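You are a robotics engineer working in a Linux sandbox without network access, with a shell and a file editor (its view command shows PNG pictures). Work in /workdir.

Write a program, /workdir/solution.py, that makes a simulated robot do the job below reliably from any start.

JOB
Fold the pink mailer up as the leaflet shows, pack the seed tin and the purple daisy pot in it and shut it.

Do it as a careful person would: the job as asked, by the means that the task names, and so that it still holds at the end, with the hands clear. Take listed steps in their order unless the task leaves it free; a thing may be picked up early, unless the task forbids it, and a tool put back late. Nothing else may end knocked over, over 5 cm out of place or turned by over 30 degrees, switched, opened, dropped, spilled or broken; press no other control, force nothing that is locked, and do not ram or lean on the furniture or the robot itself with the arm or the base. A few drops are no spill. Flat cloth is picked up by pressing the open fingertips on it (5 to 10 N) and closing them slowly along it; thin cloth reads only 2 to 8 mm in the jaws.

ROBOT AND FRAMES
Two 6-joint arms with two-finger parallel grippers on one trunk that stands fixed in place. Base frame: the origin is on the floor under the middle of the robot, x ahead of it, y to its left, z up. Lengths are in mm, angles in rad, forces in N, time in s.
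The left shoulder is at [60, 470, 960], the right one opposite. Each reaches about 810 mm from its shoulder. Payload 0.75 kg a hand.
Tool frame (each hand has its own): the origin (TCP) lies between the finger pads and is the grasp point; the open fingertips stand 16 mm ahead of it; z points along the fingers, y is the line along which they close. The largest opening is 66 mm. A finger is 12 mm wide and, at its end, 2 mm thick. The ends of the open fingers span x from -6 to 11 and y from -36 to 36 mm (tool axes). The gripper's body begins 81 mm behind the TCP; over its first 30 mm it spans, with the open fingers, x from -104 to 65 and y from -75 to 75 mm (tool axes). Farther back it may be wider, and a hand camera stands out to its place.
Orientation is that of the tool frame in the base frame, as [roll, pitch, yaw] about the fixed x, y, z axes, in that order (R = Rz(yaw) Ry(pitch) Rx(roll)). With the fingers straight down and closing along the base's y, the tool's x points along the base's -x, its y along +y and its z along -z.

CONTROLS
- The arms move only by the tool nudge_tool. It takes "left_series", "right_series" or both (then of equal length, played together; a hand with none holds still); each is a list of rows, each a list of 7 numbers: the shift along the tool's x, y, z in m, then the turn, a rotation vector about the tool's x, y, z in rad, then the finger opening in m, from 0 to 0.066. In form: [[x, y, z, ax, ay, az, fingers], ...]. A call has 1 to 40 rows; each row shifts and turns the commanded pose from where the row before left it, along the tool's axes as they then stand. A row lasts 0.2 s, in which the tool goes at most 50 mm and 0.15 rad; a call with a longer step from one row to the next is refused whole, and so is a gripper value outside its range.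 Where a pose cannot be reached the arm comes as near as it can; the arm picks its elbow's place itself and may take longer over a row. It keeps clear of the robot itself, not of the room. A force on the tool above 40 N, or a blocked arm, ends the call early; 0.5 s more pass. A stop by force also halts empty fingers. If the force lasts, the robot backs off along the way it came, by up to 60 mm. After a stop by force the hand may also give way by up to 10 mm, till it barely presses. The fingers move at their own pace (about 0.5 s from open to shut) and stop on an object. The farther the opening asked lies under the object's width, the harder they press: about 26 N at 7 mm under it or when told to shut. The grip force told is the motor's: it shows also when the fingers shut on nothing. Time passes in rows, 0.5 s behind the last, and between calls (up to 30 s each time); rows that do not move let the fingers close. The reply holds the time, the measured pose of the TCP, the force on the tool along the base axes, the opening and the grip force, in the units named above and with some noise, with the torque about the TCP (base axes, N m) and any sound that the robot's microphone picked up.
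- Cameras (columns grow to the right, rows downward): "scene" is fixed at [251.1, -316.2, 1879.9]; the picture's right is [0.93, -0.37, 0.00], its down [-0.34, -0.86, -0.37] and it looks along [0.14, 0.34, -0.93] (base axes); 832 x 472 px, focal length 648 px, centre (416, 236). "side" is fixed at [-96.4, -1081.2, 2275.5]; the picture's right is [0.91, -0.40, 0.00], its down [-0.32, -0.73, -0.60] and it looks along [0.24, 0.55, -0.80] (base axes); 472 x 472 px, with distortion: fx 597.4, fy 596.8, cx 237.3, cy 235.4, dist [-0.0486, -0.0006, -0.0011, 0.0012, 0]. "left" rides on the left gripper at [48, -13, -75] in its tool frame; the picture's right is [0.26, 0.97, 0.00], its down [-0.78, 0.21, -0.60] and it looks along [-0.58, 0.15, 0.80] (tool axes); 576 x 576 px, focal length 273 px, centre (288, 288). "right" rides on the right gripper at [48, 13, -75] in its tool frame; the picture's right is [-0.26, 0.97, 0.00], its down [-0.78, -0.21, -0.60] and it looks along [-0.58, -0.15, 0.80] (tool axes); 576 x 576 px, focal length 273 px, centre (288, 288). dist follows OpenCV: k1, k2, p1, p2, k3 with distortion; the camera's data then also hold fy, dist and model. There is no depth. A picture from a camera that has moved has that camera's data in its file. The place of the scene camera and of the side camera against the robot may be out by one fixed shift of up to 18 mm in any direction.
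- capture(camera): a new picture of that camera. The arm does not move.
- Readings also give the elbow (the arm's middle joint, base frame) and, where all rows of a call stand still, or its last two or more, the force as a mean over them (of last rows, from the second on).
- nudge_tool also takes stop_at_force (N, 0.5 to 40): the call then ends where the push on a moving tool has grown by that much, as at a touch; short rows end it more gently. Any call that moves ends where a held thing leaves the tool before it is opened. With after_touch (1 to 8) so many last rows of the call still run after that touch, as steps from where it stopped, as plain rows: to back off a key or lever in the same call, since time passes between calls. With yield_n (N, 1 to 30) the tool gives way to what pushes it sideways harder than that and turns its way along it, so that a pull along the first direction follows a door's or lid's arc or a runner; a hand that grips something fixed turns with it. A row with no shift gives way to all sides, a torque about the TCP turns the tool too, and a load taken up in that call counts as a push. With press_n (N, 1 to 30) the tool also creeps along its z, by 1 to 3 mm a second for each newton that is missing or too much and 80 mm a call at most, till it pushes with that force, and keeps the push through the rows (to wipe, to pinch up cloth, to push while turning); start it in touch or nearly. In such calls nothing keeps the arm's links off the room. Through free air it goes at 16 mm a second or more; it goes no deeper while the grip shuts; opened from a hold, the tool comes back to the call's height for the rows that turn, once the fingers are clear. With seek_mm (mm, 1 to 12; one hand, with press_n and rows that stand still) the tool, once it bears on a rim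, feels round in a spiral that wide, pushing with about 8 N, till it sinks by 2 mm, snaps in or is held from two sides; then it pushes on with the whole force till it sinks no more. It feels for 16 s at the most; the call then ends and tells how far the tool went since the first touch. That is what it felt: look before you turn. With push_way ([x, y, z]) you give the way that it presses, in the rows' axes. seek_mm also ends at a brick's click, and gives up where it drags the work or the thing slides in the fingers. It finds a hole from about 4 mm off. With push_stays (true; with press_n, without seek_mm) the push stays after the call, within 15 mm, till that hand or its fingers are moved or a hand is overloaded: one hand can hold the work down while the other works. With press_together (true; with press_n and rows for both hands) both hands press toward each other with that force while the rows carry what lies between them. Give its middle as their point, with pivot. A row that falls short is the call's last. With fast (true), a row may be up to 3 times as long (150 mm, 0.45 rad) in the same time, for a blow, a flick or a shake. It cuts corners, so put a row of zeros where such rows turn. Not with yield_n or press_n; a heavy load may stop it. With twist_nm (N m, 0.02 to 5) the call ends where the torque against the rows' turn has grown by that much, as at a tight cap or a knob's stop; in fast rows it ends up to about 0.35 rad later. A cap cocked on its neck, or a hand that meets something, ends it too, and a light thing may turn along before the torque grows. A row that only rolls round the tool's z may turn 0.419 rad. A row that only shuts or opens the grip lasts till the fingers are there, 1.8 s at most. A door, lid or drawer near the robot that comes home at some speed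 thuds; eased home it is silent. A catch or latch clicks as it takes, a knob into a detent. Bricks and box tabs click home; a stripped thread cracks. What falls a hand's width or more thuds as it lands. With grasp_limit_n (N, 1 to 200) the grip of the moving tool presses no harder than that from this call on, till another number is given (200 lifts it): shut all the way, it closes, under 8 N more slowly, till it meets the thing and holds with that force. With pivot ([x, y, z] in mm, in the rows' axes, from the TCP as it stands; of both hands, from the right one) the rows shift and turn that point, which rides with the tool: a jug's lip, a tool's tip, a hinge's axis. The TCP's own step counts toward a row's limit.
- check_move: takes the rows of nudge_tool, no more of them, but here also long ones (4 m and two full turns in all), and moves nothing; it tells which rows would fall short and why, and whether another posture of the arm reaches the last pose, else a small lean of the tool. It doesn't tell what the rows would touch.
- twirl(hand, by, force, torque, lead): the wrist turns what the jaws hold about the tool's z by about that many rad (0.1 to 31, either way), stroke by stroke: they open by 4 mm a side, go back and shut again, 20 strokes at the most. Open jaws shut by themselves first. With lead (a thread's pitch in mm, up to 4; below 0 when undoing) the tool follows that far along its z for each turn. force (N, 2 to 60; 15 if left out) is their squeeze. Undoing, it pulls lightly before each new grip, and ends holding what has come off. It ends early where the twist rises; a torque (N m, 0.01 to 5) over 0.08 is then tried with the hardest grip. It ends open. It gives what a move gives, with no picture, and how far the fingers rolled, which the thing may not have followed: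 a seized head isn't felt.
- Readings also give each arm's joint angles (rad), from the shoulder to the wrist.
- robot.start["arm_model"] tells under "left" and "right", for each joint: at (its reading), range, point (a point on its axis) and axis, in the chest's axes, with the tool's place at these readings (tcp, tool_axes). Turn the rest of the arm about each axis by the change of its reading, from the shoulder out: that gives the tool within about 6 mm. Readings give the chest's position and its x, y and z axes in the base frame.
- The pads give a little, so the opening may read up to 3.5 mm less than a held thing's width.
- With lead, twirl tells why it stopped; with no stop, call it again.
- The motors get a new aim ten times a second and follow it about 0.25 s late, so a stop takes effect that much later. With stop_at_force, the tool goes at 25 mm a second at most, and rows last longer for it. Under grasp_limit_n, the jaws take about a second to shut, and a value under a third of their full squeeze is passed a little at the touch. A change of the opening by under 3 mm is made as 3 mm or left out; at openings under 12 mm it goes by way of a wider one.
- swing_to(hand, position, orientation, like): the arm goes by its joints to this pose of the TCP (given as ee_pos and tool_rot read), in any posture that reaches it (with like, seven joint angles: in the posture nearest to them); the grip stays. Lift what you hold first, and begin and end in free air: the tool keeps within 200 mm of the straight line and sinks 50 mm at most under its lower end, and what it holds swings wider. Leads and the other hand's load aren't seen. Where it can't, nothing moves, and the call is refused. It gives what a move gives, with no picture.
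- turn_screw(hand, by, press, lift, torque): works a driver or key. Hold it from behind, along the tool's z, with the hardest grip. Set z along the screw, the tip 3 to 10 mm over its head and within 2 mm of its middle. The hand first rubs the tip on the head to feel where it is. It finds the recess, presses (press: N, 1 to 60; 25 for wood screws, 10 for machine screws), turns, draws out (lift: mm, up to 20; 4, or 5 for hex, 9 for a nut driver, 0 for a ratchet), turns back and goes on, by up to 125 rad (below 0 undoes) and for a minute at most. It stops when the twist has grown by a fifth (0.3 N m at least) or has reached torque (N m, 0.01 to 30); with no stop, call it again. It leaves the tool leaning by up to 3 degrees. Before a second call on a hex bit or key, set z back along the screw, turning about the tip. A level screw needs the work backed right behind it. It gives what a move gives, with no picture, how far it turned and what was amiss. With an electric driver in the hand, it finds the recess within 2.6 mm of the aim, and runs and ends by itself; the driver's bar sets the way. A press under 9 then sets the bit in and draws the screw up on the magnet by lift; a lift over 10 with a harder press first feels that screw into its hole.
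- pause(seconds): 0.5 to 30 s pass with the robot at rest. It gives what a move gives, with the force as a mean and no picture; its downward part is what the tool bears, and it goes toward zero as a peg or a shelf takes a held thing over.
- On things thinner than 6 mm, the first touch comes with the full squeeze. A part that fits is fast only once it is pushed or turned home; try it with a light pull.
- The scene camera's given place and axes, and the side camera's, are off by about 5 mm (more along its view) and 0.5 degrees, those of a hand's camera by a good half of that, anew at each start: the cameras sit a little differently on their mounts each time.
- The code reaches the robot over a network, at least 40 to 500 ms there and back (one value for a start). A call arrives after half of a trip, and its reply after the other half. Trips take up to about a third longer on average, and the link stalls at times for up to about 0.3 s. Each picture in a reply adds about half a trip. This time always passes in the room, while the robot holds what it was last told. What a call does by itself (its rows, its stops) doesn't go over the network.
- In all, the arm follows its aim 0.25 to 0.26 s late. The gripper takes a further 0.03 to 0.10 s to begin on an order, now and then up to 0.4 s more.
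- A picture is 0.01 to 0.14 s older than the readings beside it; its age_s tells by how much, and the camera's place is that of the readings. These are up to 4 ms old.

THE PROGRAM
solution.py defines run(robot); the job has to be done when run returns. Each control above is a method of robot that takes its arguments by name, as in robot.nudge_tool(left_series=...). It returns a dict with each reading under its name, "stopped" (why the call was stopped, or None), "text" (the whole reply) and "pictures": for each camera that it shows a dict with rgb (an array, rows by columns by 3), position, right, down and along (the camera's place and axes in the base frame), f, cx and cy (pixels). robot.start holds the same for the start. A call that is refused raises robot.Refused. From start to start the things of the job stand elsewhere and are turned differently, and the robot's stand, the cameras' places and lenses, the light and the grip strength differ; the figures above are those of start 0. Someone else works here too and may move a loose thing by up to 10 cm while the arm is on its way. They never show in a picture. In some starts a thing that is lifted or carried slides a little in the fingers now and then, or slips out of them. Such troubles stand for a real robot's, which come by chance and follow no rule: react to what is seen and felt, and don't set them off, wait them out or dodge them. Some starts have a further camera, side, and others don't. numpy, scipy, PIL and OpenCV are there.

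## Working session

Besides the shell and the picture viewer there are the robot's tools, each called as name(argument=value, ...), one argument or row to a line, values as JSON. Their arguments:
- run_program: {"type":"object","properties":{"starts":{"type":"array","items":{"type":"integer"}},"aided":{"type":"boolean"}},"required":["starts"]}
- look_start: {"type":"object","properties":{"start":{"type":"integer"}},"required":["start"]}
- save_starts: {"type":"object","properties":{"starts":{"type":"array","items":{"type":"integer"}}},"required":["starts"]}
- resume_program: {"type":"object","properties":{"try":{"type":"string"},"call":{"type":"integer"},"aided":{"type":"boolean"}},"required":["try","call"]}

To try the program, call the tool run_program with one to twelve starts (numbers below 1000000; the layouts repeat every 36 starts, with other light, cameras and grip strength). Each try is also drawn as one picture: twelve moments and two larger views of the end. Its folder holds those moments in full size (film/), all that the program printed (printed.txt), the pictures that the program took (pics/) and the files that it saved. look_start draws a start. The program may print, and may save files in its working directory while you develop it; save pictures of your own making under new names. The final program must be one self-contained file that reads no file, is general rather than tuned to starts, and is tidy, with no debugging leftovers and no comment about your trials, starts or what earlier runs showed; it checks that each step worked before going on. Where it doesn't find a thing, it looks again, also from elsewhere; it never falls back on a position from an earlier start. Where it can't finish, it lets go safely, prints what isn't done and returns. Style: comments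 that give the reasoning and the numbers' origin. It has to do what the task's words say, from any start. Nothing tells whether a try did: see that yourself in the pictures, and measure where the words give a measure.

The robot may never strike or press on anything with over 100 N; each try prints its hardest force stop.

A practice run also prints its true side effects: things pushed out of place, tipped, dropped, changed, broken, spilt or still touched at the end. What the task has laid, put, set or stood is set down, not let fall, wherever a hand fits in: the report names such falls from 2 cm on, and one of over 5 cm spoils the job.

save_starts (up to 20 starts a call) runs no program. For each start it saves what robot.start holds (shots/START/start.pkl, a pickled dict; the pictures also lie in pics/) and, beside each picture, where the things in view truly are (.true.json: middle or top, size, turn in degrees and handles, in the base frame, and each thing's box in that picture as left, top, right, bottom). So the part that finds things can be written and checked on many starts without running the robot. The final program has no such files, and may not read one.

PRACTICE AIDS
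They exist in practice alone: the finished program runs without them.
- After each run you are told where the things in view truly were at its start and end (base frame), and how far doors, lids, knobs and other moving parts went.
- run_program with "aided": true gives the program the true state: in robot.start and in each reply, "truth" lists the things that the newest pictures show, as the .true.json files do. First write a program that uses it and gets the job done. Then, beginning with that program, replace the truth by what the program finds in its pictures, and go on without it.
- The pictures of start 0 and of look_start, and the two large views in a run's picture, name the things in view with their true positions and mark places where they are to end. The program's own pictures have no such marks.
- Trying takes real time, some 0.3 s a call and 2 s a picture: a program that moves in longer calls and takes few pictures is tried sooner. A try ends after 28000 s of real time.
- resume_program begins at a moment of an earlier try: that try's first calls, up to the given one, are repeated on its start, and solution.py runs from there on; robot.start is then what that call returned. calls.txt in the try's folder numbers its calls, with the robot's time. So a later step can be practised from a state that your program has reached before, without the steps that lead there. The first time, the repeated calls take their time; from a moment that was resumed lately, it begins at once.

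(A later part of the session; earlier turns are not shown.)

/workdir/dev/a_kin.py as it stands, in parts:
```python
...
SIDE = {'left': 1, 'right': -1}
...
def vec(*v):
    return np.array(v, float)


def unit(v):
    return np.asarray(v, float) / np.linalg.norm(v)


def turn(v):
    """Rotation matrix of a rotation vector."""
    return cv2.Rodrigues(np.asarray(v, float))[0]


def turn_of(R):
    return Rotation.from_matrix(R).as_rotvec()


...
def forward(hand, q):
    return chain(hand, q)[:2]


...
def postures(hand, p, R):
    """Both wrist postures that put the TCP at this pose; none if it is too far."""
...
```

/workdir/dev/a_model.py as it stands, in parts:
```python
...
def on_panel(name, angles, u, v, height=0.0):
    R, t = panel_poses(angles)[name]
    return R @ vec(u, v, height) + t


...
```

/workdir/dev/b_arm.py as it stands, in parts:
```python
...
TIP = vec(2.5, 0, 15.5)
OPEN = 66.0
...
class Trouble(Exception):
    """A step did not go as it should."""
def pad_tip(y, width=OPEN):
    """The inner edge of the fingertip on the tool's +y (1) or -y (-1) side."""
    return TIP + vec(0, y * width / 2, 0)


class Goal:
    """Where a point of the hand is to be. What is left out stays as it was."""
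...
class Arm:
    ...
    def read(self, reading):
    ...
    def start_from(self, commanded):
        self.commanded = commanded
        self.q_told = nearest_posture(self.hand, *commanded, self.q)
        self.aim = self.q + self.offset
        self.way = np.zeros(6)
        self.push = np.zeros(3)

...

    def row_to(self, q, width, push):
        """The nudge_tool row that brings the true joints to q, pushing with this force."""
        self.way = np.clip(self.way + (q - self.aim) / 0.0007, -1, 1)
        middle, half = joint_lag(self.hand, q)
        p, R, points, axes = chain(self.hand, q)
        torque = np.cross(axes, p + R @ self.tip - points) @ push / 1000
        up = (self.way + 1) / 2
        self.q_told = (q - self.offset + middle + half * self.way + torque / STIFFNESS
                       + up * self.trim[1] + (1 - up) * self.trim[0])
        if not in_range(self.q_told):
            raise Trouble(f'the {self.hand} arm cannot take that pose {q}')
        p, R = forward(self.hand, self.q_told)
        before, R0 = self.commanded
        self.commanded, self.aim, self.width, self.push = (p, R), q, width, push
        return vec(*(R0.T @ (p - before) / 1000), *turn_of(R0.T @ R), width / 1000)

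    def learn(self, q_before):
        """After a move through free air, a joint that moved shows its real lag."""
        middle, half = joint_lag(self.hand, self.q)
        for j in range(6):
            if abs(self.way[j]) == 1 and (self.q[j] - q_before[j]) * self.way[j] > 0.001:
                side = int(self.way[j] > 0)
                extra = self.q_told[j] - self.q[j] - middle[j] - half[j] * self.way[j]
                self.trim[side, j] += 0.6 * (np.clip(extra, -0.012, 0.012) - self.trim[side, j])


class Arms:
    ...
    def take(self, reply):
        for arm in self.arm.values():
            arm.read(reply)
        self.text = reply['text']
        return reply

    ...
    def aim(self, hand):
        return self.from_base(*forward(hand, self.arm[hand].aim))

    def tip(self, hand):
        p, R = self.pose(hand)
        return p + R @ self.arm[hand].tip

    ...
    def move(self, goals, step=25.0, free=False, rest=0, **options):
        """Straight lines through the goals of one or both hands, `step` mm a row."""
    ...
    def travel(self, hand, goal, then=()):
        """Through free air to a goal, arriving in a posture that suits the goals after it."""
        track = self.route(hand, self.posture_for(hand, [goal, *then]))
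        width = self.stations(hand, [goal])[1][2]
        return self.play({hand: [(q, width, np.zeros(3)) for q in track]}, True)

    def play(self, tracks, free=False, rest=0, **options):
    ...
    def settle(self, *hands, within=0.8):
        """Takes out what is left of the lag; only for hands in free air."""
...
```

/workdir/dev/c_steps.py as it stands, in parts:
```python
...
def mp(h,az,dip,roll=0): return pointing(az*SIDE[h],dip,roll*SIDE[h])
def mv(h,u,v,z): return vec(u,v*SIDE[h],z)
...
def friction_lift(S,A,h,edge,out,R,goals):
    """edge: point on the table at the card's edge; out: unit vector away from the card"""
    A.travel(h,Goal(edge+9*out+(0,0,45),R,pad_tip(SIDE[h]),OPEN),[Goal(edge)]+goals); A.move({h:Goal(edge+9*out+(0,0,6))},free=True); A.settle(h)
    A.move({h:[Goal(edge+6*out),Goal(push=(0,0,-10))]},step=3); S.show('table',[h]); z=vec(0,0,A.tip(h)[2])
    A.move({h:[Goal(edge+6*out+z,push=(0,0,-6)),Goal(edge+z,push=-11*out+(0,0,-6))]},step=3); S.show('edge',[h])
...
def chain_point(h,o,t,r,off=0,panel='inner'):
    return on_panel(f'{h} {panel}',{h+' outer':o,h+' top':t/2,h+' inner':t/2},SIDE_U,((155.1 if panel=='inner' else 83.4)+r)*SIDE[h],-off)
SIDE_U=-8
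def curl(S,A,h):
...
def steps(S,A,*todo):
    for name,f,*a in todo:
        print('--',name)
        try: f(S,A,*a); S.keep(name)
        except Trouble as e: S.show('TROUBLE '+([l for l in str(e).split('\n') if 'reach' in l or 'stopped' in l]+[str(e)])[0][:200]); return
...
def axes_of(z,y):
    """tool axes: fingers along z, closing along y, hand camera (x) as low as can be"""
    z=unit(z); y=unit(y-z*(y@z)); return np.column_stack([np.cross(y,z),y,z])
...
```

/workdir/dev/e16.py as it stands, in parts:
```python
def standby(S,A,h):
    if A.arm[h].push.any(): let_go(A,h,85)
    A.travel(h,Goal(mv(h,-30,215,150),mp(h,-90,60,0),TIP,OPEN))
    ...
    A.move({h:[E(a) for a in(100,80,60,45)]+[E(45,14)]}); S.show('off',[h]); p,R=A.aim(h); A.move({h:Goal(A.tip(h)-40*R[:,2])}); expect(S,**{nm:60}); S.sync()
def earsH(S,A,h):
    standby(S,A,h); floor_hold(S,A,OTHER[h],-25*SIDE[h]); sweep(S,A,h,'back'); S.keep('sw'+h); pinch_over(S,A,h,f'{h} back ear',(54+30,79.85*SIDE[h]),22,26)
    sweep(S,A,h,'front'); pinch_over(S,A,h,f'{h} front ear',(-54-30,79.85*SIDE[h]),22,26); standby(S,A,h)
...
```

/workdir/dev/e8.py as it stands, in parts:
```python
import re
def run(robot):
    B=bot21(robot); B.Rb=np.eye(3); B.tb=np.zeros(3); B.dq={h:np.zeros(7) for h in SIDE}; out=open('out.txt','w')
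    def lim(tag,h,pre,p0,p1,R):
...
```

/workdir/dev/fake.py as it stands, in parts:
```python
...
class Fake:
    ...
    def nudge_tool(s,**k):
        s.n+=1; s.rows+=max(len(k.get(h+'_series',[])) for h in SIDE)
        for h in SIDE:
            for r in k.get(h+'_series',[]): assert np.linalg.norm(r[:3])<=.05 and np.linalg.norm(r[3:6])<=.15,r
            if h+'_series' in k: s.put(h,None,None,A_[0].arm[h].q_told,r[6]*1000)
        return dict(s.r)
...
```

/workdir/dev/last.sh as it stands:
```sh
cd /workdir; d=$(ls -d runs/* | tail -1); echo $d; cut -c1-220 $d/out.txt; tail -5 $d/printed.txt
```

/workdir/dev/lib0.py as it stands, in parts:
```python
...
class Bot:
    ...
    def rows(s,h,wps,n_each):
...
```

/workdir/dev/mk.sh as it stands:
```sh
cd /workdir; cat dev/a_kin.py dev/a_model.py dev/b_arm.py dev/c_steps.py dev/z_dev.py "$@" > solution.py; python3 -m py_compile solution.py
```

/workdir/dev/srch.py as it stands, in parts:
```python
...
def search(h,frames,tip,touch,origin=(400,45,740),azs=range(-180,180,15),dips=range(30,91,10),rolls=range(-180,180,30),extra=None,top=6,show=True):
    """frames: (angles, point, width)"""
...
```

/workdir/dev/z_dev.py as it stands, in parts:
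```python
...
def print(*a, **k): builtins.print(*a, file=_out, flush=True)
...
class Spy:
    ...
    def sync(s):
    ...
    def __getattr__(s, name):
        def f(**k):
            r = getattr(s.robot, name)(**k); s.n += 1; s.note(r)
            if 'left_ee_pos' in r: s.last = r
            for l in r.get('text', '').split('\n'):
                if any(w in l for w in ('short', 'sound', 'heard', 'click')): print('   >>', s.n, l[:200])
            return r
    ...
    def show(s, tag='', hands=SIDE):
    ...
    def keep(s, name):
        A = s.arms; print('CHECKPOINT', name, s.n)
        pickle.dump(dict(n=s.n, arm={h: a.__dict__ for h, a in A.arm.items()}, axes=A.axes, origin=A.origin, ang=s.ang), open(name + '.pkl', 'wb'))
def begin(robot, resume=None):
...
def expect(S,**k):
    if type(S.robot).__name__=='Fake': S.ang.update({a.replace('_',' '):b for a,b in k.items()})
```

```bash
cd /workdir; python3 - <<'E'
s=open('dev/e16.py').read()
s=s[:s.index('def earsH')]+'''def wall_hold(S,A,h,F=16,angle=88):
    R=mp(h,-90,68,180); c=vec(2.5,0,0)
    def P(a,r=45): return on_panel('front',{'front':a},-54-r,32*SIDE[h])
    a=S.ang['front']; A.travel(h,Goal(P(a)-50*R[:,2],R,c,50),[Goal(P(angle))]); A.move({h:Goal(P(a))},free=True)
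    A.move({h:Goal(P(angle),width=8)},step=3); A.move({h:Goal(width=0)},rest=2); A.move({h:Goal(push=(0,0,-F))}); S.show('held',[h]); S.sync()
def wall_free(S,A,h):
    A.move({h:Goal(push=(0,0,0))}); A.move({h:Goal(width=45)},rest=2); p,R=A.aim(h); A.move({h:Goal(A.tip(h)-55*R[:,2])}); standby(S,A,h)
def nudge_side(S,A,h):
    S.watch=[h+' outer',h+' top',h+' inner']
    def W(t,F=8):
        p=chain_point(h,0,t,63.8)-(0,0,1.4); return Goal(p,push=F*unit(chain_point(h,0,t,0)-chain_point(h,0,t,60)))
    G=[W(a) for a in (3,6,12,18,26,34,42,50,58,66)]
    friction_lift(S,A,h,mv(h,SIDE_U,218.9,0),mv(h,0,1,0),mp(h,-90,80,-90),G); A.move({h:G}); S.show('66',[h])
    A.move({h:[W(66,0),Goal(W(66).point+mv(h,0,30,8))]}); S.show('off',[h]); expect(S,**{h+' top':10,h+' inner':10})
def roll(S,A,h):
    s=SIDE[h]; o0=S.ang[h+' outer']; t0=S.ang[h+' top']+S.ang[h+' inner']; S.watch=[h+' outer',h+' top',h+' inner']
    d=min(20,(chain_point(h,o0,t0,63.8)[2]-4)/np.sin(np.radians(72)))
    def G(o,t,back=0):
        D=np.radians(np.interp(t,[92,180],[50,90])); z=vec(0,-s*np.cos(D),-np.sin(D)); up=vec(0,-s*np.sin(D),np.cos(D)); R=axes_of(z,up); y=1
        if R[0,0]<0: R=axes_of(z,-up); y=-1
        if o+t<72: p=chain_point(h,o,t,63.8,1.4+back)+d*z-(2+.42*d)*up
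        else: p=chain_point(h,o,t,np.interp(o+t,[72,130],[63.8-d,44]),np.interp(o+t,[72,130,270],[3.4,2.4,1.4])+back)
        w=np.clip(min((p[2]-10)/max(np.cos(D),.01),(84.8-s*p[1])/np.sin(D) if t>92 else OPEN),0,OPEN)
        return Goal(p,R,pad_tip(y,w),w)
    way=[(8,35),(20,50),(35,65),(45,72),(55,78),(65,82),(75,86),(88,92),(90,105),(90,120),(90,135),(90,150),(90,165),(90,178)]
    way=[x for x in way if sum(x)>o0+t0+8]; g=G(o0,t0); p=g.point+mv(h,0,14,0)
    A.travel(h,Goal(p-40*g.axes[:,2],g.axes,g.tip,g.width),[G(*x) for x in way]); A.move({h:Goal(p)},free=True); A.settle(h); A.move({h:g},step=6)
    for x in way: A.move({h:G(*x)},step=8); S.show(str(x),[h])
    A.move({h:Goal(width=0,tip=TIP)},rest=4); S.show('shut',[h]); S.keep('shut')
    A.move({h:Goal(width=24)},rest=3); S.show('open',[h]); A.move({h:Goal(A.tip(h)+(0,0,70))}); S.show('off',[h]); standby(S,A,h)
def regrip(S,A,h): standby(S,A,h); wall_hold(S,A,h)
def run(robot):
    S,A=begin(robot,'033_start21/earsL')
    steps(S,A,('hold',regrip,Rr),('nudge',nudge_side,L),('roll',roll,L))
'''
open('dev/e17.py','w').write(s)
E
sh dev/mk.sh dev/e17.py; python3 dev/fake.py 21; grep TROU tmp/out.txt | cut -c1-250;  python3 dev/viz.py tmp/trace.pkl | grep -o "^[0-9]* [^;]*;\|l\.[a-z0-9+-]*-r\.[^;]*" | tr '\n' ' '
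```

```text
dry ok 13 36.9
159 TROUBLE the left arm cannot reach [389.  304.4 783.6] |l [ -8.  209.9  70. ] e[ 0. -0. -0.] F[0 0 0] |r [-55.6 -32.   46.4] e[ 0.  0. -0.] F[0 1 0] LT=10 LI=10 LO? LT? LI?
```

```bash
cd /workdir; cat > tmp/t.py <<'E'
exec(open('dev/a_kin.py').read()); np.set_printoptions(precision=0,suppress=True,linewidth=200)
def axes_of(z,y):
    z=unit(z); y=unit(y-z*(y@z)); return np.column_stack([np.cross(y,z),y,z])
for h,s in SIDE.items():
  for az in(0,15):
    for v,z_,D in((210,20,50),(150,70,50),(70,55,50),(65,45,70),(80,38,90)):
        D=np.radians(D); z=vec(0,-s*np.cos(D),-np.sin(D)); up=vec(0,-s*np.sin(D),np.cos(D)); R=axes_of(z,up)
        if R[0,0]<0: R=axes_of(z,-up)
        R=turn((0,-np.radians(az),0))@R
        print(h,az,v,[np.degrees(q[2:]) for q in postures(h,vec(380,45+s*v,740+z_),R)])
E
python3 tmp/t.py
```

```text
left 0 210 [array([124.,  75.,  40., 129.]), array([ 124., -105.,  -40.,  -51.])]
left 0 150 [array([120.,  69.,  39., 147.]), array([ 120., -111.,  -39.,  -33.])]
left 0 70 [array([111.,  71.,  34., 155.]), array([ 111., -109.,  -34.,  -25.])]
left 0 65 [array([ 100.,   26.,   36., -157.]), array([ 100., -154.,  -36.,   23.])]
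left 0 80 [array([  89.,    0.,   53., -133.]), array([  89., -180.,  -53.,   47.])]
left 15 210 [array([132., 103.,  35.,  95.]), array([132., -77., -35., -85.])]
left 15 150 [array([128.,  94.,  29., 116.]), array([128., -86., -29., -64.])]
left 15 70 [array([118., 100.,  22., 120.]), array([118., -80., -22., -60.])]
left 15 65 [array([ 109.,   11.,   17., -145.]), array([ 109., -169.,  -17.,   35.])]
left 15 80 [array([  99.,  -19.,   39., -114.]), array([ 99., 161., -39.,  66.])]
right 0 210 [array([116.,  79.,  35., 139.]), array([ 116., -101.,  -35.,  -41.])]
right 0 150 [array([109.,  68.,  34., 160.]), array([ 109., -112.,  -34.,  -20.])]
right 0 70 [array([ 95.,  63.,  31., 173.]), array([  95., -117.,  -31.,   -7.])]
right 0 65 [array([  81.,   19.,   42., -143.]), array([  81., -161.,  -42.,   37.])]
right 0 80 [array([  65.,    0.,   65., -126.]), array([  65., -180.,  -65.,   54.])]
right 15 210 [array([124., 111.,  28., 101.]), array([124., -69., -28., -79.])]
right 15 150 [array([117.,  93.,  21., 129.]), array([117., -87., -21., -51.])]
right 15 70 [array([103.,  84.,  16., 145.]), array([103., -96., -16., -35.])]
right 15 65 [array([  90.,    0.,   26., -128.]), array([  90., -180.,  -26.,   52.])]
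right 15 80 [array([  76.,  -16.,   52., -112.]), array([ 76., 164., -52.,  68.])]
```

```bash
cd /workdir; python3 - <<'E'
s=open('dev/e17.py').read()
s=s.replace("[92,180],[50,90])); z=vec(0,-s*np.cos(D),-np.sin(D))","[92,180],[50,87])); z=vec(-.1,-s*np.cos(D),-np.sin(D))")
open('dev/e17.py','w').write(s)
E
sed -i 's/^SIDE_U=-8/SIDE_U=-14/' dev/c_steps.py
sh dev/mk.sh dev/e17.py; python3 dev/fake.py 21; grep TROU tmp/out.txt | cut -c1-250;  python3 dev/viz.py tmp/trace.pkl | grep -o "^[0-9]* [^;]*;\|l\.[a-z0-9+-]*-r\.[^;]*" | tr '\n' ' '
```

```text
dry ok 35 76.30000000000001
```

resume_program(
  try="033_start21",
  call=146,
  aided=true,
)

```text
start 21: the program ran to its end; ended at 422 s after 34 calls; force stops 0; side effects: gift box front is still touched; gift box left side is still touched; gift box left inner is still touched; picture: runs/034_start21/film.png
truly, at the start (base frame, mm): pink mailer middle [344.0, 71.0, 741.0], turned -89.0 degrees; seed tin middle [460.0, -129.0, 749.0], turned 55.0 degrees; pink mailer inside top [348.0, 71.0, 743.0], turned -89.0 degrees; purple daisy pot middle [611.0, -109.0, 758.0], turned -142.0 degrees; pink mailer left back ear middle [427.0, 176.0, 741.0], turned to 0.0 degrees (shut 90.0, open 0.0); pink mailer left outer wall middle [342.0, 187.0, 741.0], turned to -0.0 degrees (shut 90.0, open 0.0); pink mailer left wall top middle [341.0, 223.0, 741.0], turned to 0.0 degrees (shut 90.0, open 0.0); pink mailer back wall middle [430.0, 73.0, 741.0], turned to -0.0 degrees (shut 90.0, open 0.0); pink mailer left inner wall middle [341.0, 258.0, 741.0], turned to 0.0 degrees (shut 90.0, open 0.0); pink mailer left front ear middle [257.0, 174.0, 741.0], turned to -0.0 degrees (shut 90.0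, open 0.0); pink mailer left lid wing middle [514.0, 170.0, 741.0], turned to 0.0 degrees (shut 90.0, open 0.0); pink mailer front wall middle [258.0, 70.0, 741.0], turned to -0.0 degrees (shut 90.0, open 0.0); pink mailer lid middle [515.0, 74.0, 741.0], turned to -0.0 degrees (shut 90.0, open 0.0); pink mailer right back ear middle [430.0, -31.0, 741.0], turned to 0.0 degrees (shut 90.0, open 0.0); pink mailer right outer wall middle [345.0, -45.0, 741.0], turned to -0.0 degrees (shut 90.0, open 0.0); pink mailer right lid wing middle [517.0, -22.0, 741.0], turned to 0.0 degrees (shut 90.0, open 0.0)
truly, at the end (base frame, mm): pink mailer middle [394.0, 40.0, 741.0], turned -91.0 degrees; seed tin middle [531.0, -191.0, 749.0], turned 55.0 degrees; pink mailer inside top [398.0, 40.0, 743.0], turned -91.0 degrees; purple daisy pot middle [611.0, -109.0, 758.0], turned -142.0 degrees; pink mailer left inner wall middle [396.0, 103.0, 786.0], turned to 129.4 degrees (shut 90.0, open 0.0); pink mailer left outer wall middle [396.0, 123.0, 774.0], turned to 90.4 degrees (shut 90.0, open 0.0); pink mailer left front ear middle [366.0, 119.0, 773.0], turned to 95.5 degrees (shut 90.0, open 0.0); pink mailer left wall top middle [396.0, 122.0, 810.0], turned to 16.6 degrees (shut 90.0, open 0.0); pink mailer front wall middle [340.0, 41.0, 774.0], turned to 89.8 degrees (shut 90.0, open 0.0); pink mailer left back ear middle [433.0, 119.0, 777.0], turned to 89.9 degrees (shut 90.0, open 0.0); pink mailer right front ear middle [338.0, -62.0, 773.0], turned to -1.1 degrees (shut 90.0, open 0.0); pink mailer back wall middle [455.0, 39.0, 773.0], turned to 77.3 degrees (shut 90.0, open 0.0); pink mailer right outer wall middle [392.0, -76.0, 742.0], turned to 0.0 degrees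 (shut 90.0, open 0.0); pink mailer left lid wing middle [473.0, 135.0, 857.0], turned to 7.9 degrees (shut 90.0, open 0.0); pink mailer lid middle [474.0, 39.0, 856.0], turned to 0.0 degrees (shut 90.0, open 0.0); pink mailer right back ear middle [456.0, -65.0, 771.0], turned to -7.3 degrees (shut 90.0, open 0.0)
truly, parts that move: pink mailer left back ear turns from 90 (shut) to 0 (open) degrees: 0 at the start, -7.4 to 172 on the way, 89.9 at the end; pink mailer left outer wall turns from 90 (shut) to 0 (open) degrees: -0 at the start, -0 to 90.7 on the way, 90.4 at the end; pink mailer left wall top turns from 90 (shut) to 0 (open) degrees: 0 at the start, -0.2 to 16.6 on the way, 16.6 at the end; pink mailer back wall turns from 90 (shut) to 0 (open) degrees: -0 at the start, -0 to 82.6 on the way, 77.3 at the end; pink mailer left inner wall turns from 90 (shut) to 0 (open) degrees: 0 at the start, 0 to 129.4 on the way, 129.4 at the end; pink mailer left front ear turns from 90 (shut) to 0 (open) degrees: -0 at the start, -1.2 to 172 on the way, 95.5 at the end; pink mailer left lid wing turns from 90 (shut) to 0 (open) degrees: 0 at the start, 0 to 7.9 on the way, 7.9 at the end; pink mailer front wall turns from 90 (shut) to 0 (open) degrees: -0 at the start, -0 to 89.9 on the way, 89.8 at the end
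```

```bash
cd /workdir; sh dev/last.sh
```

```text
runs/034_start21
-- hold
153 held |r [-56.5 -31.3  46.5] e[-1.   0.7  0.1] F[ 0  1 13] w2.0 box[-1 -1  2] 0 0 front=89 back=78 LFE=101 LBE=101 LW=8 RT=1 RFE=-1 RBE=-7
CHECKPOINT hold 153
-- nudge
158 table |l [-13.  224.5  -0.3] e[ 1.  -0.4 -0.3] F[-6  5 15] box[0 0 2] -0 0
159 edge |l [-13.2 220.8  -0.3] e[ 0.8  1.9 -0. ] F[-4 15  7] box[ 0 -1  2] -0 0 front=90
160 66 |l [-12.5 180.8  60.9] e[ 1.5  0.9 -1.1] F[-5  8  9] box[ 0 -2  2] -0 0 LT=7 LI=59
161 off |l [-14.  210.2  69. ] e[ 0.   0.2 -1.1] F[ 5 -4 -2] box[ 0 -2  2] -0 0 LT=0 LI=28
CHECKPOINT nudge 161
-- roll
169 (8, 35) |l [-14.6 198.2  33.7] e[ 1.4  1.7 -0.2] F[ 5 -2 -5] w37.1 box[ 0 -2  2] -0 0 LO=2 LT=5 LI=38
170 (20, 50) |l [-14.5 170.   64.3] e[ 1.5  2.6 -1.6] F[-1  1 -5] box[ 0 -2  2] -0 0 LO=12 LT=9 LI=52
171 (35, 65) |l [-11.6 137.1  88.1] e[ 2.4  2.7 -0.6] F[ 1  2 -5] box[ 0 -2  1] -0 0 LO=30 LT=12 LI=60
172 (45, 72) |l [-10.6 113.3  94.3] e[ 3.4  0.6 -0.1] F[-5  3  2] box[ 0 -2  1] -0 0 LO=42 LI=64
173 (55, 78) |l [-10.6  93.7  96.3] e[3.4 1.9 1.1] F[-4  4  2] box[ 0 -2  1] -0 0 LO=52 LI=68
174 (65, 82) |l [-10.8  74.8  93.7] e[3.2 1.6 1.1] F[-4  3  4] box[ 0 -2  1] -0 0 LO=62 LI=72
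175 (75, 86) |l [-11.1  56.8  87.6] e[2.9 0.8 1.1] F[-4  3  3] box[ 0 -2  1] -0 0 LO=73 LI=76
176 (88, 92) |l [-10.9  36.6  75.2] e[ 3.1 -0.2  2.1] F[-3  3  4] box[ 0 -2  1] -0 0 LO=86 LI=80
177 (90, 105) |l [-10.6  34.3  63.3] e[ 3.4 -0.6  2.4] F[-4  2  2] w59.6 box[ 0 -2  1] -0 0 LO=91 LT=11 LI=91
178 (90, 120) |l [-9.8 38.1 51.8] e[ 4.2 -0.3  2.6] F[-4  4  4] w51.1 box[ 0 -3  1] -0 0 LI=107
179 (90, 135) |l [-10.   43.9  41.5] e[ 4.  -0.8  2.5] F[-4  4  2] w41.4 box[ 0 -3  1] -0 0 back=77 LO=90 LT=9 LI=124 LBE=94
180 TROUBLE a move ended early: stopped in row 2 (left hand): the held thing left the tool; the commanded pose is now the measured one |l [-10.7  51.8  34.2] e[0. 0. 0.] F[1 0 1] w31.5 |r [-55.1 -31.3  46.2] e[ 0.  0. -0
```

```bash
cd /workdir; tail -1 runs/034_start21/out.txt | cut -c150-500; grep -n "def play" -A28 dev/b_arm.py
```

```text
8  34.2] e[0. 0. 0.] F[1 0 1] w31.5 |r [-55.1 -31.3  46.2] e[ 0.  0. -0.] F[1 1 1] w2.0 box[ 0 -3  1] -0 0 LT=17 LI=129 LFE=96 LBE=90
263:    def play(self, tracks, free=False, rest=0, **options):
264-        before = {h: self.arm[h].q for h in tracks}
265-        series = {h: [] for h in tracks}
266-        for stations in zip(*tracks.values()):
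267-            rows = {h: self.arm[h].row_to(*s) for h, s in zip(tracks, stations)}
268-            # No row may shift the tool by over 50 mm or turn it by over 0.15 rad.
269-            n = int(max(max(np.linalg.norm(r[:3]) / 0.048, np.linalg.norm(r[3:6]) / 0.145) for r in rows.values())) + 1
270-            for h, r in rows.items():
271-                series[h] += [[*(r[:3] @ turn(r[3:6] * k / n) / n), *(r[3:6] / n), r[6]] for k in range(n)]
272-        for rows in series.values():
273-            rows += [[0.0] * 6 + rows[-1][6:]] * rest
274-        for first in range(0, len(rows), 40):
275-            reply = self.take(self.robot.nudge_tool(
276-                **{h + '_series': np.array(rows[first:first + 40]).tolist() for h, rows in series.items()}, **options))
277-            if reply['stopped'] or 'approached as far' in reply['text']:
278-                for arm in self.arm.values():
279-                    arm.start_from(arm.measured)
280-                raise Trouble('a move ended early: ' + (reply['stopped'] or reply['text']))
281-        for h in tracks if free is True else free or ():
282-            self.arm[h].learn(before[h])
283-        return reply
284-
285-    def settle(self, *hands, within=0.8):
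286-        """Takes out what is left of the lag; only for hands in free air."""
287-        for _ in range(3):
288-            off = [h for h in hands if np.linalg.norm(self.miss(h)) > within]
289-            if not off:
290-                break
291-            for h in off:
```

```bash
cd /workdir; python3 - <<'E'
s=open('dev/b_arm.py').read()
a=s.index("    def play("); b=s.index("    def settle(")
s=s[:a]+'''    def play(self, tracks, free=False, rest=0, **options):
        """Sends the tracks as rows. A call also ends where a panel slips from between the
        jaws, which is harmless here: both arms then go on from where they stand."""
        before = {h: self.arm[h].q for h in tracks}
        todo = [{h: self.arm[h].command_for(*s) for h, s in zip(tracks, stations)} for stations in zip(*tracks.values())]
        todo += todo[-1:] * rest
        slips = 0
        while todo:
            series, done = self.rows_for(todo)
            reply = self.take(self.robot.nudge_tool(**series, **options))
            if not reply['stopped'] and 'approached as far' not in reply['text']:
                todo = todo[done[-1] + 1:]
            elif 'left the tool' in (reply['stopped'] or '') and slips < 6:
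                slips += 1
                row = re.search(r'row (\\d+)', reply['stopped'])
                held = {h: (*arm.commanded, arm.width) for h, arm in self.arm.items()}
                todo = [{**held, **stage} for stage in todo[done[int(row[1]) - 1 if row else -1]:]]
                for arm in self.arm.values():
                    arm.commanded = arm.measured
            else:
                for arm in self.arm.values():
                    arm.start_from(arm.measured)
                raise Trouble('a move ended early: ' + (reply['stopped'] or reply['text']))
        for h in tracks if free is True else free or ():
            self.arm[h].learn(before[h])
        return reply

    def rows_for(self, stages):
        """The rows of one call, and the stage that each belongs to. A call has at most 40
        rows, and none may shift the tool by over 50 mm or turn it by over 0.15 rad."""
        series, done = {h + '_series': [] for h in stages[0]}, []
        for i, stage in enumerate(stages):
            steps = {}
            for h, (p, R, width) in stage.items():
                p0, R0 = self.arm[h].commanded
                steps[h] = (R0.T @ (p - p0) / 1000, turn_of(R0.T @ R), float(width) / 1000)
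            n = int(max(max(np.linalg.norm(d) / 0.048, np.linalg.norm(a) / 0.145) for d, a, _ in steps.values())) + 1
            if len(done) + n > 40:
                break
            done += [i] * n
            for h, (d, a, width) in steps.items():
                series[h + '_series'] += [[*(d @ turn(a * k / n) / n).tolist(), *(a / n).tolist(), width] for k in range(n)]
                self.arm[h].commanded = stage[h][:2]
        return series, done

'''+s[b:]
a=s.index("        p, R = forward(self.hand, self.q_told)\n"); b=s.index("    def learn(")
s=s[:a]+"        self.aim, self.width, self.push = q, width, push\n        return (*forward(self.hand, self.q_told), width)\n\n"+s[b:]
s=s.replace("def row_to(","def command_for(").replace('"""The nudge_tool row that brings the true joints to q, pushing with this force."""','"""The pose to command so that the true joints come to q, pushing with this force."""')
open('dev/b_arm.py','w').write(s)
s=open('dev/a_kin.py').read(); open('dev/a_kin.py','w').write("import re\n\n"+s)
s=open('dev/fake.py').read().replace('row_to','command_for'); open('dev/fake.py','w').write(s)
s=open('dev/z_dev.py').read().replace("('short', 'sound', 'heard', 'click')","('short', 'sound', 'heard', 'click', 'left the tool')"); open('dev/z_dev.py','w').write(s)
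s=open('dev/e17.py').read()
s=s.replace("    for x in way: A.move({h:G(*x)},step=8); S.show(str(x),[h])\n","    A.move({h:[G(*x) for x in way[:-4]]},step=8); S.show('120',[h]); S.keep('r120')\n    for x in way[-4:]: A.move({h:G(*x)},step=8); S.show(str(x))\n")
s=s.replace("S.show('shut',[h]); S.keep('shut')\n","S.show('shut',[h]); S.keep('shut')\n    for F in(8,16,24): A.move({h:Goal(push=(0,0,-F))}); S.show(f'down{F}',[h])\n    A.move({h:Goal(push=(0,0,0))})\n")
s=s.replace("'033_start21/earsL'","'034_start21/nudge'").replace("('hold',regrip,Rr),('nudge',nudge_side,L),","")
open('dev/e17.py','w').write(s)
E
sh dev/mk.sh dev/e17.py; python3 dev/fake.py 21; grep TROU tmp/out.txt | cut -c1-250
```

```text
dry ok 16 37.8
```

resume_program(
  try="034_start21",
  call=161,
  aided=true,
)

```text
start 21: the program ran to its end; ended at 434 s after 21 calls; force stops 0; side effects: gift box front is still touched; picture: runs/035_start21/film.png
truly, at the start (base frame, mm): pink mailer middle [344.0, 71.0, 741.0], turned -89.0 degrees; seed tin middle [460.0, -129.0, 749.0], turned 55.0 degrees; pink mailer inside top [348.0, 71.0, 743.0], turned -89.0 degrees; purple daisy pot middle [611.0, -109.0, 758.0], turned -142.0 degrees; pink mailer left back ear middle [427.0, 176.0, 741.0], turned to 0.0 degrees (shut 90.0, open 0.0); pink mailer left outer wall middle [342.0, 187.0, 741.0], turned to -0.0 degrees (shut 90.0, open 0.0); pink mailer left wall top middle [341.0, 223.0, 741.0], turned to 0.0 degrees (shut 90.0, open 0.0); pink mailer back wall middle [430.0, 73.0, 741.0], turned to -0.0 degrees (shut 90.0, open 0.0); pink mailer left inner wall middle [341.0, 258.0, 741.0], turned to 0.0 degrees (shut 90.0, open 0.0); pink mailer left front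 ear middle [257.0, 174.0, 741.0], turned to -0.0 degrees (shut 90.0, open 0.0); pink mailer left lid wing middle [514.0, 170.0, 741.0], turned to 0.0 degrees (shut 90.0, open 0.0); pink mailer front wall middle [258.0, 70.0, 741.0], turned to -0.0 degrees (shut 90.0, open 0.0); pink mailer lid middle [515.0, 74.0, 741.0], turned to -0.0 degrees (shut 90.0, open 0.0); pink mailer right back ear middle [430.0, -31.0, 741.0], turned to 0.0 degrees (shut 90.0, open 0.0); pink mailer right outer wall middle [345.0, -45.0, 741.0], turned to -0.0 degrees (shut 90.0, open 0.0); pink mailer right lid wing middle [517.0, -22.0, 741.0], turned to 0.0 degrees (shut 90.0, open 0.0)
truly, at the end (base frame, mm): pink mailer middle [395.0, 40.0, 741.0], turned -92.0 degrees; seed tin middle [531.0, -191.0, 749.0], turned 55.0 degrees; pink mailer inside top [399.0, 39.0, 743.0], turned -92.0 degrees; purple daisy pot middle [611.0, -109.0, 758.0], turned -142.0 degrees; pink mailer front wall middle [341.0, 41.0, 774.0], turned to 89.7 degrees (shut 90.0, open 0.0); pink mailer right front ear middle [338.0, -63.0, 773.0], turned to -1.1 degrees (shut 90.0, open 0.0); pink mailer right outer wall middle [392.0, -76.0, 742.0], turned to 0.1 degrees (shut 90.0, open 0.0); pink mailer left front ear middle [367.0, 120.0, 773.0], turned to 90.0 degrees (shut 90.0, open 0.0); pink mailer back wall middle [456.0, 38.0, 774.0], turned to 79.0 degrees (shut 90.0, open 0.0); pink mailer right back ear middle [455.0, -66.0, 771.0], turned to -7.3 degrees (shut 90.0, open 0.0); pink mailer right wall top middle [391.0, -112.0, 742.0], turned to 0.7 degrees (shut 90.0, open 0.0); pink mailer left inner wall middle [398.0, 134.0, 811.0], turned to 74.2 degrees (shut 90.0, open 0.0); pink mailer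 left back ear middle [434.0, 119.0, 777.0], turned to 88.8 degrees (shut 90.0, open 0.0); pink mailer left outer wall middle [398.0, 143.0, 767.0], turned to 51.6 degrees (shut 90.0, open 0.0); pink mailer lid middle [472.0, 37.0, 857.0], turned to -0.0 degrees (shut 90.0, open 0.0); pink mailer left wall top middle [399.0, 164.0, 796.0], turned to 31.6 degrees (shut 90.0, open 0.0)
truly, parts that move: pink mailer left back ear turns from 90 (shut) to 0 (open) degrees: 0 at the start, 0 to 101.1 on the way, 88.8 at the end; pink mailer left outer wall turns from 90 (shut) to 0 (open) degrees: -0 at the start, -0 to 90.8 on the way, 51.6 at the end; pink mailer left wall top turns from 90 (shut) to 0 (open) degrees: 0 at the start, -0.2 to 58 on the way, 31.6 at the end; pink mailer back wall turns from 90 (shut) to 0 (open) degrees: -0 at the start, -0 to 79.7 on the way, 79 at the end; pink mailer left inner wall turns from 90 (shut) to 0 (open) degrees: 0 at the start, 0 to 130.4 on the way, 74.2 at the end; pink mailer left front ear turns from 90 (shut) to 0 (open) degrees: -0 at the start, -0 to 105.1 on the way, 90 at the end; pink mailer left lid wing turns from 90 (shut) to 0 (open) degrees: 0 at the start, 0 to 7.9 on the way, 7.9 at the end; pink mailer front wall turns from 90 (shut) to 0 (open) degrees: -0 at the start, -0 to 90.2 on the way, 89.7 at the end
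```

```bash
cd /workdir; sh dev/last.sh
```

```text
runs/035_start21
-- roll
169 120 |l [-11.   38.   51.7] e[ 3.  -0.4  2.5] F[-3  2  3] w52.6 box[ 0 -2  1] -0 0 front=90 back=78 LO=90 LT=11 LI=106 LFE=101 LBE=101 LW=8 RT=1 RFE=-1 RBE=-7
CHECKPOINT r120 169
170 (90, 135) |l [-11.   41.9  47.3] e[ 3.  -2.8  8.4] F[-6  4 11] w44.8 |r [-55.3 -31.1  45.7] e[-0.3 -0.9 -0.7] F[ 1  1 16] w2.0 box[ 0 -3  1] -0 0 LO=91 LT=5 LI=118 LFE=105
   >> 171 stopped in row 2 (left hand): the held thing left the tool; the commanded pose is now the measured one
172 (90, 150) |l [-10.2  50.9  36.1] e[ 3.8 -2.4  5.4] F[-4  4  0] w32.6 |r [-55.  -31.5  46. ] e[ 0.  -1.3 -0.4] F[-3 -4  8] w2.0 box[ 1 -3  2] -0 0 LO=90 LT=13 LI=130 LFE=96 LBE=90
173 (90, 165) |l [-10.1  59.6  32. ] e[ 3.9 -4.1  7. ] F[-6  5  0] w23.0 |r [-54.9 -31.6  46. ] e[ 0.1 -1.4 -0.4] F[ 0 -1 11] w2.0 box[ 1 -3  2] -1 0 LT=29 LI=127 LFE=93
174 (90, 178) |l [-10.5  68.7  29.3] e[ 3.5 -4.8  6.9] F[-5  4  0] w14.2 |r [-54.8 -31.6  45.9] e[ 0.2 -1.4 -0.5] F[-1 -1 10] w2.0 box[ 1 -3  2] -0 0 LT=46 LI=124 LFE=91
175 shut |l [-9.9 76.5 28.3] e[ 4.1 -2.7  6.3] F[-5  5  1] w9.4 box[ 1 -4  2] -1 0 LT=54 LFE=90
CHECKPOINT shut 175
176 down8 |l [-9.7 76.7 28. ] e[ 4.3 -2.5  6. ] F[-4  3  7] w8.8 box[ 1 -4  2] -1 0 LT=56 LI=123
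177 down16 |l [-9.5 76.9 27.8] e[ 4.5 -2.3  5.8] F[-1  1 14] w8.6 box[ 1 -4  1] -1 0 back=79 LT=57 LI=122
178 down24 |l [-9.4 77.  27.6] e[ 4.6 -2.2  5.6] F[-2  1 21] w8.5 box[ 1 -4  1] -1 0 LT=58
180 open |l [-9.8 75.4 28.1] e[ 4.2 -3.8  6. ] F[-2  0  1] w24.7 box[ 1 -4  1] -1 0 back=80 LT=48 LI=117
181 off |l [ -6.3  71.8 104.8] e[ 3.6 -3.5  6.7] F[ 0  0 -4] w24.5 box[ 1 -3  1] -1 0 back=79 LO=52 LT=32 LI=74 LBE=89
CHECKPOINT roll 182
```

```bash
cd /workdir; python3 - <<'E'
s=open('dev/e17.py').read()
a=s.index('def roll('); b=s.index('def regrip')
s=s[:a]+'''def side_axes(h,D):
    s=SIDE[h]; D=np.radians(D); z=vec(-.1,-s*np.cos(D),-np.sin(D)); up=vec(0,-s*np.sin(D),np.cos(D)); R=axes_of(z,up)
    return (R,1) if R[0,0]>0 else (axes_of(z,-up),-1)
def on_inner(h,o,top,inner,r,off): return on_panel(h+' inner',{h+' outer':o,h+' top':top,h+' inner':inner},SIDE_U,(155.1+r)*SIDE[h],-off)
def raise_side(S,A,h):
    o0,p0,t0=(S.ang[f'{h} {k}'] for k in('outer','top','inner')); S.watch=[h+' outer',h+' top',h+' inner']; R,y=side_axes(h,50)
    d=min(20,(on_inner(h,o0,p0,t0,63.8,0)[2]-4)/np.sin(np.radians(72)))
    def G(o,t,back=0):
        if o+t<72: p=on_inner(h,o,p0,t-p0,63.8,1.4+back)+d*R[:,2]-(2+.42*d)*y*R[:,1]
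        else: p=on_inner(h,o,p0,t-p0,63.8-d,3+back)
        return Goal(p,R,pad_tip(y,0),0)
    t=p0+t0+14; way=[G(o,t) for o in np.linspace(o0,90,10)]; g=G(o0,p0+t0); p=g.point+mv(h,0,14,0)
    A.travel(h,Goal(p-40*R[:,2],R,g.tip,0),way); A.move({h:Goal(p)},free=True); A.settle(h); A.move({h:g},step=6)
    A.move({h:way}); S.show('up',[h]); A.move({h:way[-2:4:-1]+[G(35,t-10,15)]}); S.show('off',[h]); expect(S,**{h+' outer':46})
def roll(S,A,h):
    s=SIDE[h]; o0,p0,t0=(S.ang[f'{h} {k}'] for k in('outer','top','inner')); S.watch=[h+' outer',h+' top',h+' inner']
    def G(o,top,inner,r,back=0):
        t=top+inner; D=np.interp(o+t,[75,130,180,270],[38,48,50,87]); R,y=side_axes(h,D)
        p=on_inner(h,o,top,inner,r,np.interp(o+t,[72,130,270],[3.4,2.4,1.4])+back)
        w=np.clip((84.8+np.interp(t,[60,110],[10,0])-s*p[1])/np.sin(np.radians(D)),20 if t<150 else 0,OPEN)
        return Goal(p,R,pad_tip(y,w),w)
    up=[G(o,p0,t0+3,14) for o in np.linspace(o0,91,5)]
    way=[(91,25,38,15),(91,45,42,17),(91,65,46,20),(90,80,52,24),(90,88,62,29),(90,90,76,35),(90,90,88,40)]
    g=G(o0,p0,t0,14,12); A.travel(h,Goal(g.point-30*g.axes[:,2],g.axes,g.tip,g.width),up+[G(*x) for x in way]); A.move({h:g},free=True); A.settle(h)
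    A.move({h:up},step=10); S.show('up',[h]); S.keep('up')
    for x in way: A.move({h:G(*x)},step=6); S.show(str(x),[h])
    A.move({h:Goal(width=0,tip=TIP)},rest=4); S.show('shut',[h]); S.keep('shut')
    A.move({h:Goal(width=24)},rest=3); S.show('open',[h]); A.move({h:Goal(A.tip(h)+(0,0,70))}); S.show('off',[h]); standby(S,A,h)
'''+s[b:]
s=s.replace("('roll',roll,L)","('raise',raise_side,L),('roll',roll,L)")
open('dev/e17.py','w').write(s)
E
sh dev/mk.sh dev/e17.py; python3 dev/fake.py 21; grep TROU tmp/out.txt | cut -c1-250
```

```text
dry ok 19 38.5
```

resume_program(
  try="034_start21",
  call=161,
  aided=true,
)

```text
start 21: the program ran to its end; ended at 437 s after 24 calls; force stops 0; side effects: gift box front is still touched; picture: runs/036_start21/film.png
truly, at the start (base frame, mm): pink mailer middle [344.0, 71.0, 741.0], turned -89.0 degrees; seed tin middle [460.0, -129.0, 749.0], turned 55.0 degrees; pink mailer inside top [348.0, 71.0, 743.0], turned -89.0 degrees; purple daisy pot middle [611.0, -109.0, 758.0], turned -142.0 degrees; pink mailer left back ear middle [427.0, 176.0, 741.0], turned to 0.0 degrees (shut 90.0, open 0.0); pink mailer left outer wall middle [342.0, 187.0, 741.0], turned to -0.0 degrees (shut 90.0, open 0.0); pink mailer left wall top middle [341.0, 223.0, 741.0], turned to 0.0 degrees (shut 90.0, open 0.0); pink mailer back wall middle [430.0, 73.0, 741.0], turned to -0.0 degrees (shut 90.0, open 0.0); pink mailer left inner wall middle [341.0, 258.0, 741.0], turned to 0.0 degrees (shut 90.0, open 0.0); pink mailer left front ear middle [257.0, 174.0, 741.0], turned to -0.0 degrees (shut 90.0, open 0.0); pink mailer left lid wing middle [514.0, 170.0, 741.0], turned to 0.0 degrees (shut 90.0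, open 0.0); pink mailer front wall middle [258.0, 70.0, 741.0], turned to -0.0 degrees (shut 90.0, open 0.0); pink mailer lid middle [515.0, 74.0, 741.0], turned to -0.0 degrees (shut 90.0, open 0.0); pink mailer right back ear middle [430.0, -31.0, 741.0], turned to 0.0 degrees (shut 90.0, open 0.0); pink mailer right outer wall middle [345.0, -45.0, 741.0], turned to -0.0 degrees (shut 90.0, open 0.0); pink mailer right lid wing middle [517.0, -22.0, 741.0], turned to 0.0 degrees (shut 90.0, open 0.0)
truly, at the end (base frame, mm): pink mailer middle [394.0, 40.0, 741.0], turned -91.0 degrees; seed tin middle [531.0, -191.0, 749.0], turned 55.0 degrees; pink mailer inside top [398.0, 40.0, 743.0], turned -91.0 degrees; purple daisy pot middle [611.0, -109.0, 758.0], turned -142.0 degrees; pink mailer front wall middle [340.0, 41.0, 774.0], turned to 89.5 degrees (shut 90.0, open 0.0); pink mailer right front ear middle [338.0, -62.0, 773.0], turned to -1.1 degrees (shut 90.0, open 0.0); pink mailer right outer wall middle [392.0, -76.0, 742.0], turned to 0.2 degrees (shut 90.0, open 0.0); pink mailer left front ear middle [366.0, 121.0, 773.0], turned to 90.1 degrees (shut 90.0, open 0.0); pink mailer back wall middle [455.0, 39.0, 773.0], turned to 77.8 degrees (shut 90.0, open 0.0); pink mailer right back ear middle [456.0, -64.0, 771.0], turned to -7.3 degrees (shut 90.0, open 0.0); pink mailer right wall top middle [391.0, -111.0, 742.0], turned to 0.7 degrees (shut 90.0, open 0.0); pink mailer left inner wall middle [396.0, 139.0, 816.0], turned to 70.9 degrees (shut 90.0, open 0.0); pink mailer left back ear middle [433.0, 120.0, 777.0], turned to 89.0 degrees (shut 90.0, open 0.0); pink mailer left outer wall middle [397.0, 144.0, 767.0], turned to 51.4 degrees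 (shut 90.0, open 0.0); pink mailer left wall top middle [397.0, 165.0, 796.0], turned to 24.6 degrees (shut 90.0, open 0.0); pink mailer lid middle [473.0, 39.0, 856.0], turned to -0.1 degrees (shut 90.0, open 0.0)
truly, parts that move: pink mailer left back ear turns from 90 (shut) to 0 (open) degrees: 0 at the start, 0 to 101 on the way, 89 at the end; pink mailer left outer wall turns from 90 (shut) to 0 (open) degrees: -0 at the start, -0 to 90.7 on the way, 51.4 at the end; pink mailer left wall top turns from 90 (shut) to 0 (open) degrees: 0 at the start, 0 to 52.3 on the way, 24.6 at the end; pink mailer back wall turns from 90 (shut) to 0 (open) degrees: -0 at the start, -0 to 78.3 on the way, 77.8 at the end; pink mailer left inner wall turns from 90 (shut) to 0 (open) degrees: 0 at the start, 0 to 124.8 on the way, 70.9 at the end; pink mailer left front ear turns from 90 (shut) to 0 (open) degrees: -0 at the start, -0 to 101.1 on the way, 90.1 at the end; pink mailer left lid wing turns from 90 (shut) to 0 (open) degrees: 0 at the start, 0 to 7.9 on the way, 7.9 at the end; pink mailer front wall turns from 90 (shut) to 0 (open) degrees: -0 at the start, -0 to 89.8 on the way, 89.5 at the end
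```

```bash
cd /workdir; sh dev/last.sh
```

```text
runs/036_start21
-- raise
169 up |l [-11.9  56.9 109. ] e[2.1 0.5 1.2] F[-4  3  3] box[ 0 -2  1] -0 0 front=90 back=78 LO=79 LT=9 LI=49 LFE=101 LBE=101 LW=8 RT=1 RFE=-1 RBE=-7
170 off |l [-15.6 176.1  74.8] e[ 0.4 -1.4  2. ] F[0 0 2] box[ 0 -2  2] -0 0 LO=36 LT=1 LI=28
CHECKPOINT raise 170
-- roll
174 up |l [-9.5 75.  86.3] e[ 4.5 -1.3  0.2] F[-3  3  2] w25.9 box[ 0 -2  1] -0 0 LO=89 LT=4 LI=35
CHECKPOINT up 174
175 (91, 25, 38, 15) |l [-8.7 65.9 82.9] e[ 5.3 -0.9  1.9] F[-4  4  5] w36.2 box[ 0 -2  1] -0 0 LO=91 LT=10 LI=48
176 (91, 45, 42, 17) |l [-8.7 61.6 75.8] e[5.3 1.2 2.2] F[-5  5  6] w39.2 box[ 0 -2  1] -0 0 LT=20 LI=60
177 (91, 65, 46, 20) |l [-7.9 55.1 67.4] e[ 6.1 -1.6  4.2] F[-5  4  6] w32.8 box[ 0 -2  1] -0 0 LT=32 LI=72
178 (90, 80, 52, 24) |l [-6.9 56.4 55.9] e[ 7.1 -1.2  3.3] F[-5  5  5] w28.1 box[ 0 -2  1] -0 0 LI=98 LBE=99
179 (90, 88, 62, 29) |l [-7.7 59.1 44.8] e[ 6.3 -1.5  2.6] F[-4  4  4] w24.5 box[ 0 -2  1] -0 0 LO=90 LT=29 LI=119 LFE=97 LBE=92
180 (90, 90, 76, 35) |l [-7.3 64.3 38.9] e[ 6.7 -2.3  6.3] F[-5  5  8] w18.7 box[ 0 -2  1] -0 0 LT=35 LI=125 LFE=93 LBE=90
181 (90, 90, 88, 40) |l [-7.4 69.6 35.7] e[ 6.6 -4.1  9.4] F[-7  8 16] w13.9 box[ 0 -2  1] -0 0 LT=44 LI=124 LFE=91
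182 shut |l [-7.3 77.3 33.7] e[ 6.7 -1.9  7.8] F[-3  4 14] w9.7 box[ 0 -2  1] -0 0 LT=52 LFE=90
CHECKPOINT shut 182
183 open |l [-9.6 74.  29.1] e[ 4.4 -5.3  3.2] F[ 0 -1  3] w23.8 box[ 0 -2  1] -0 0 LT=42 LI=120
184 off |l [ -5.8  69.1 101.4] e[ 3.8 -4.9  2.4] F[ 0  0 -3] w23.6 box[ 0 -3  1] -0 0 LO=51 LT=25 LI=71 LBE=89
CHECKPOINT roll 185
```

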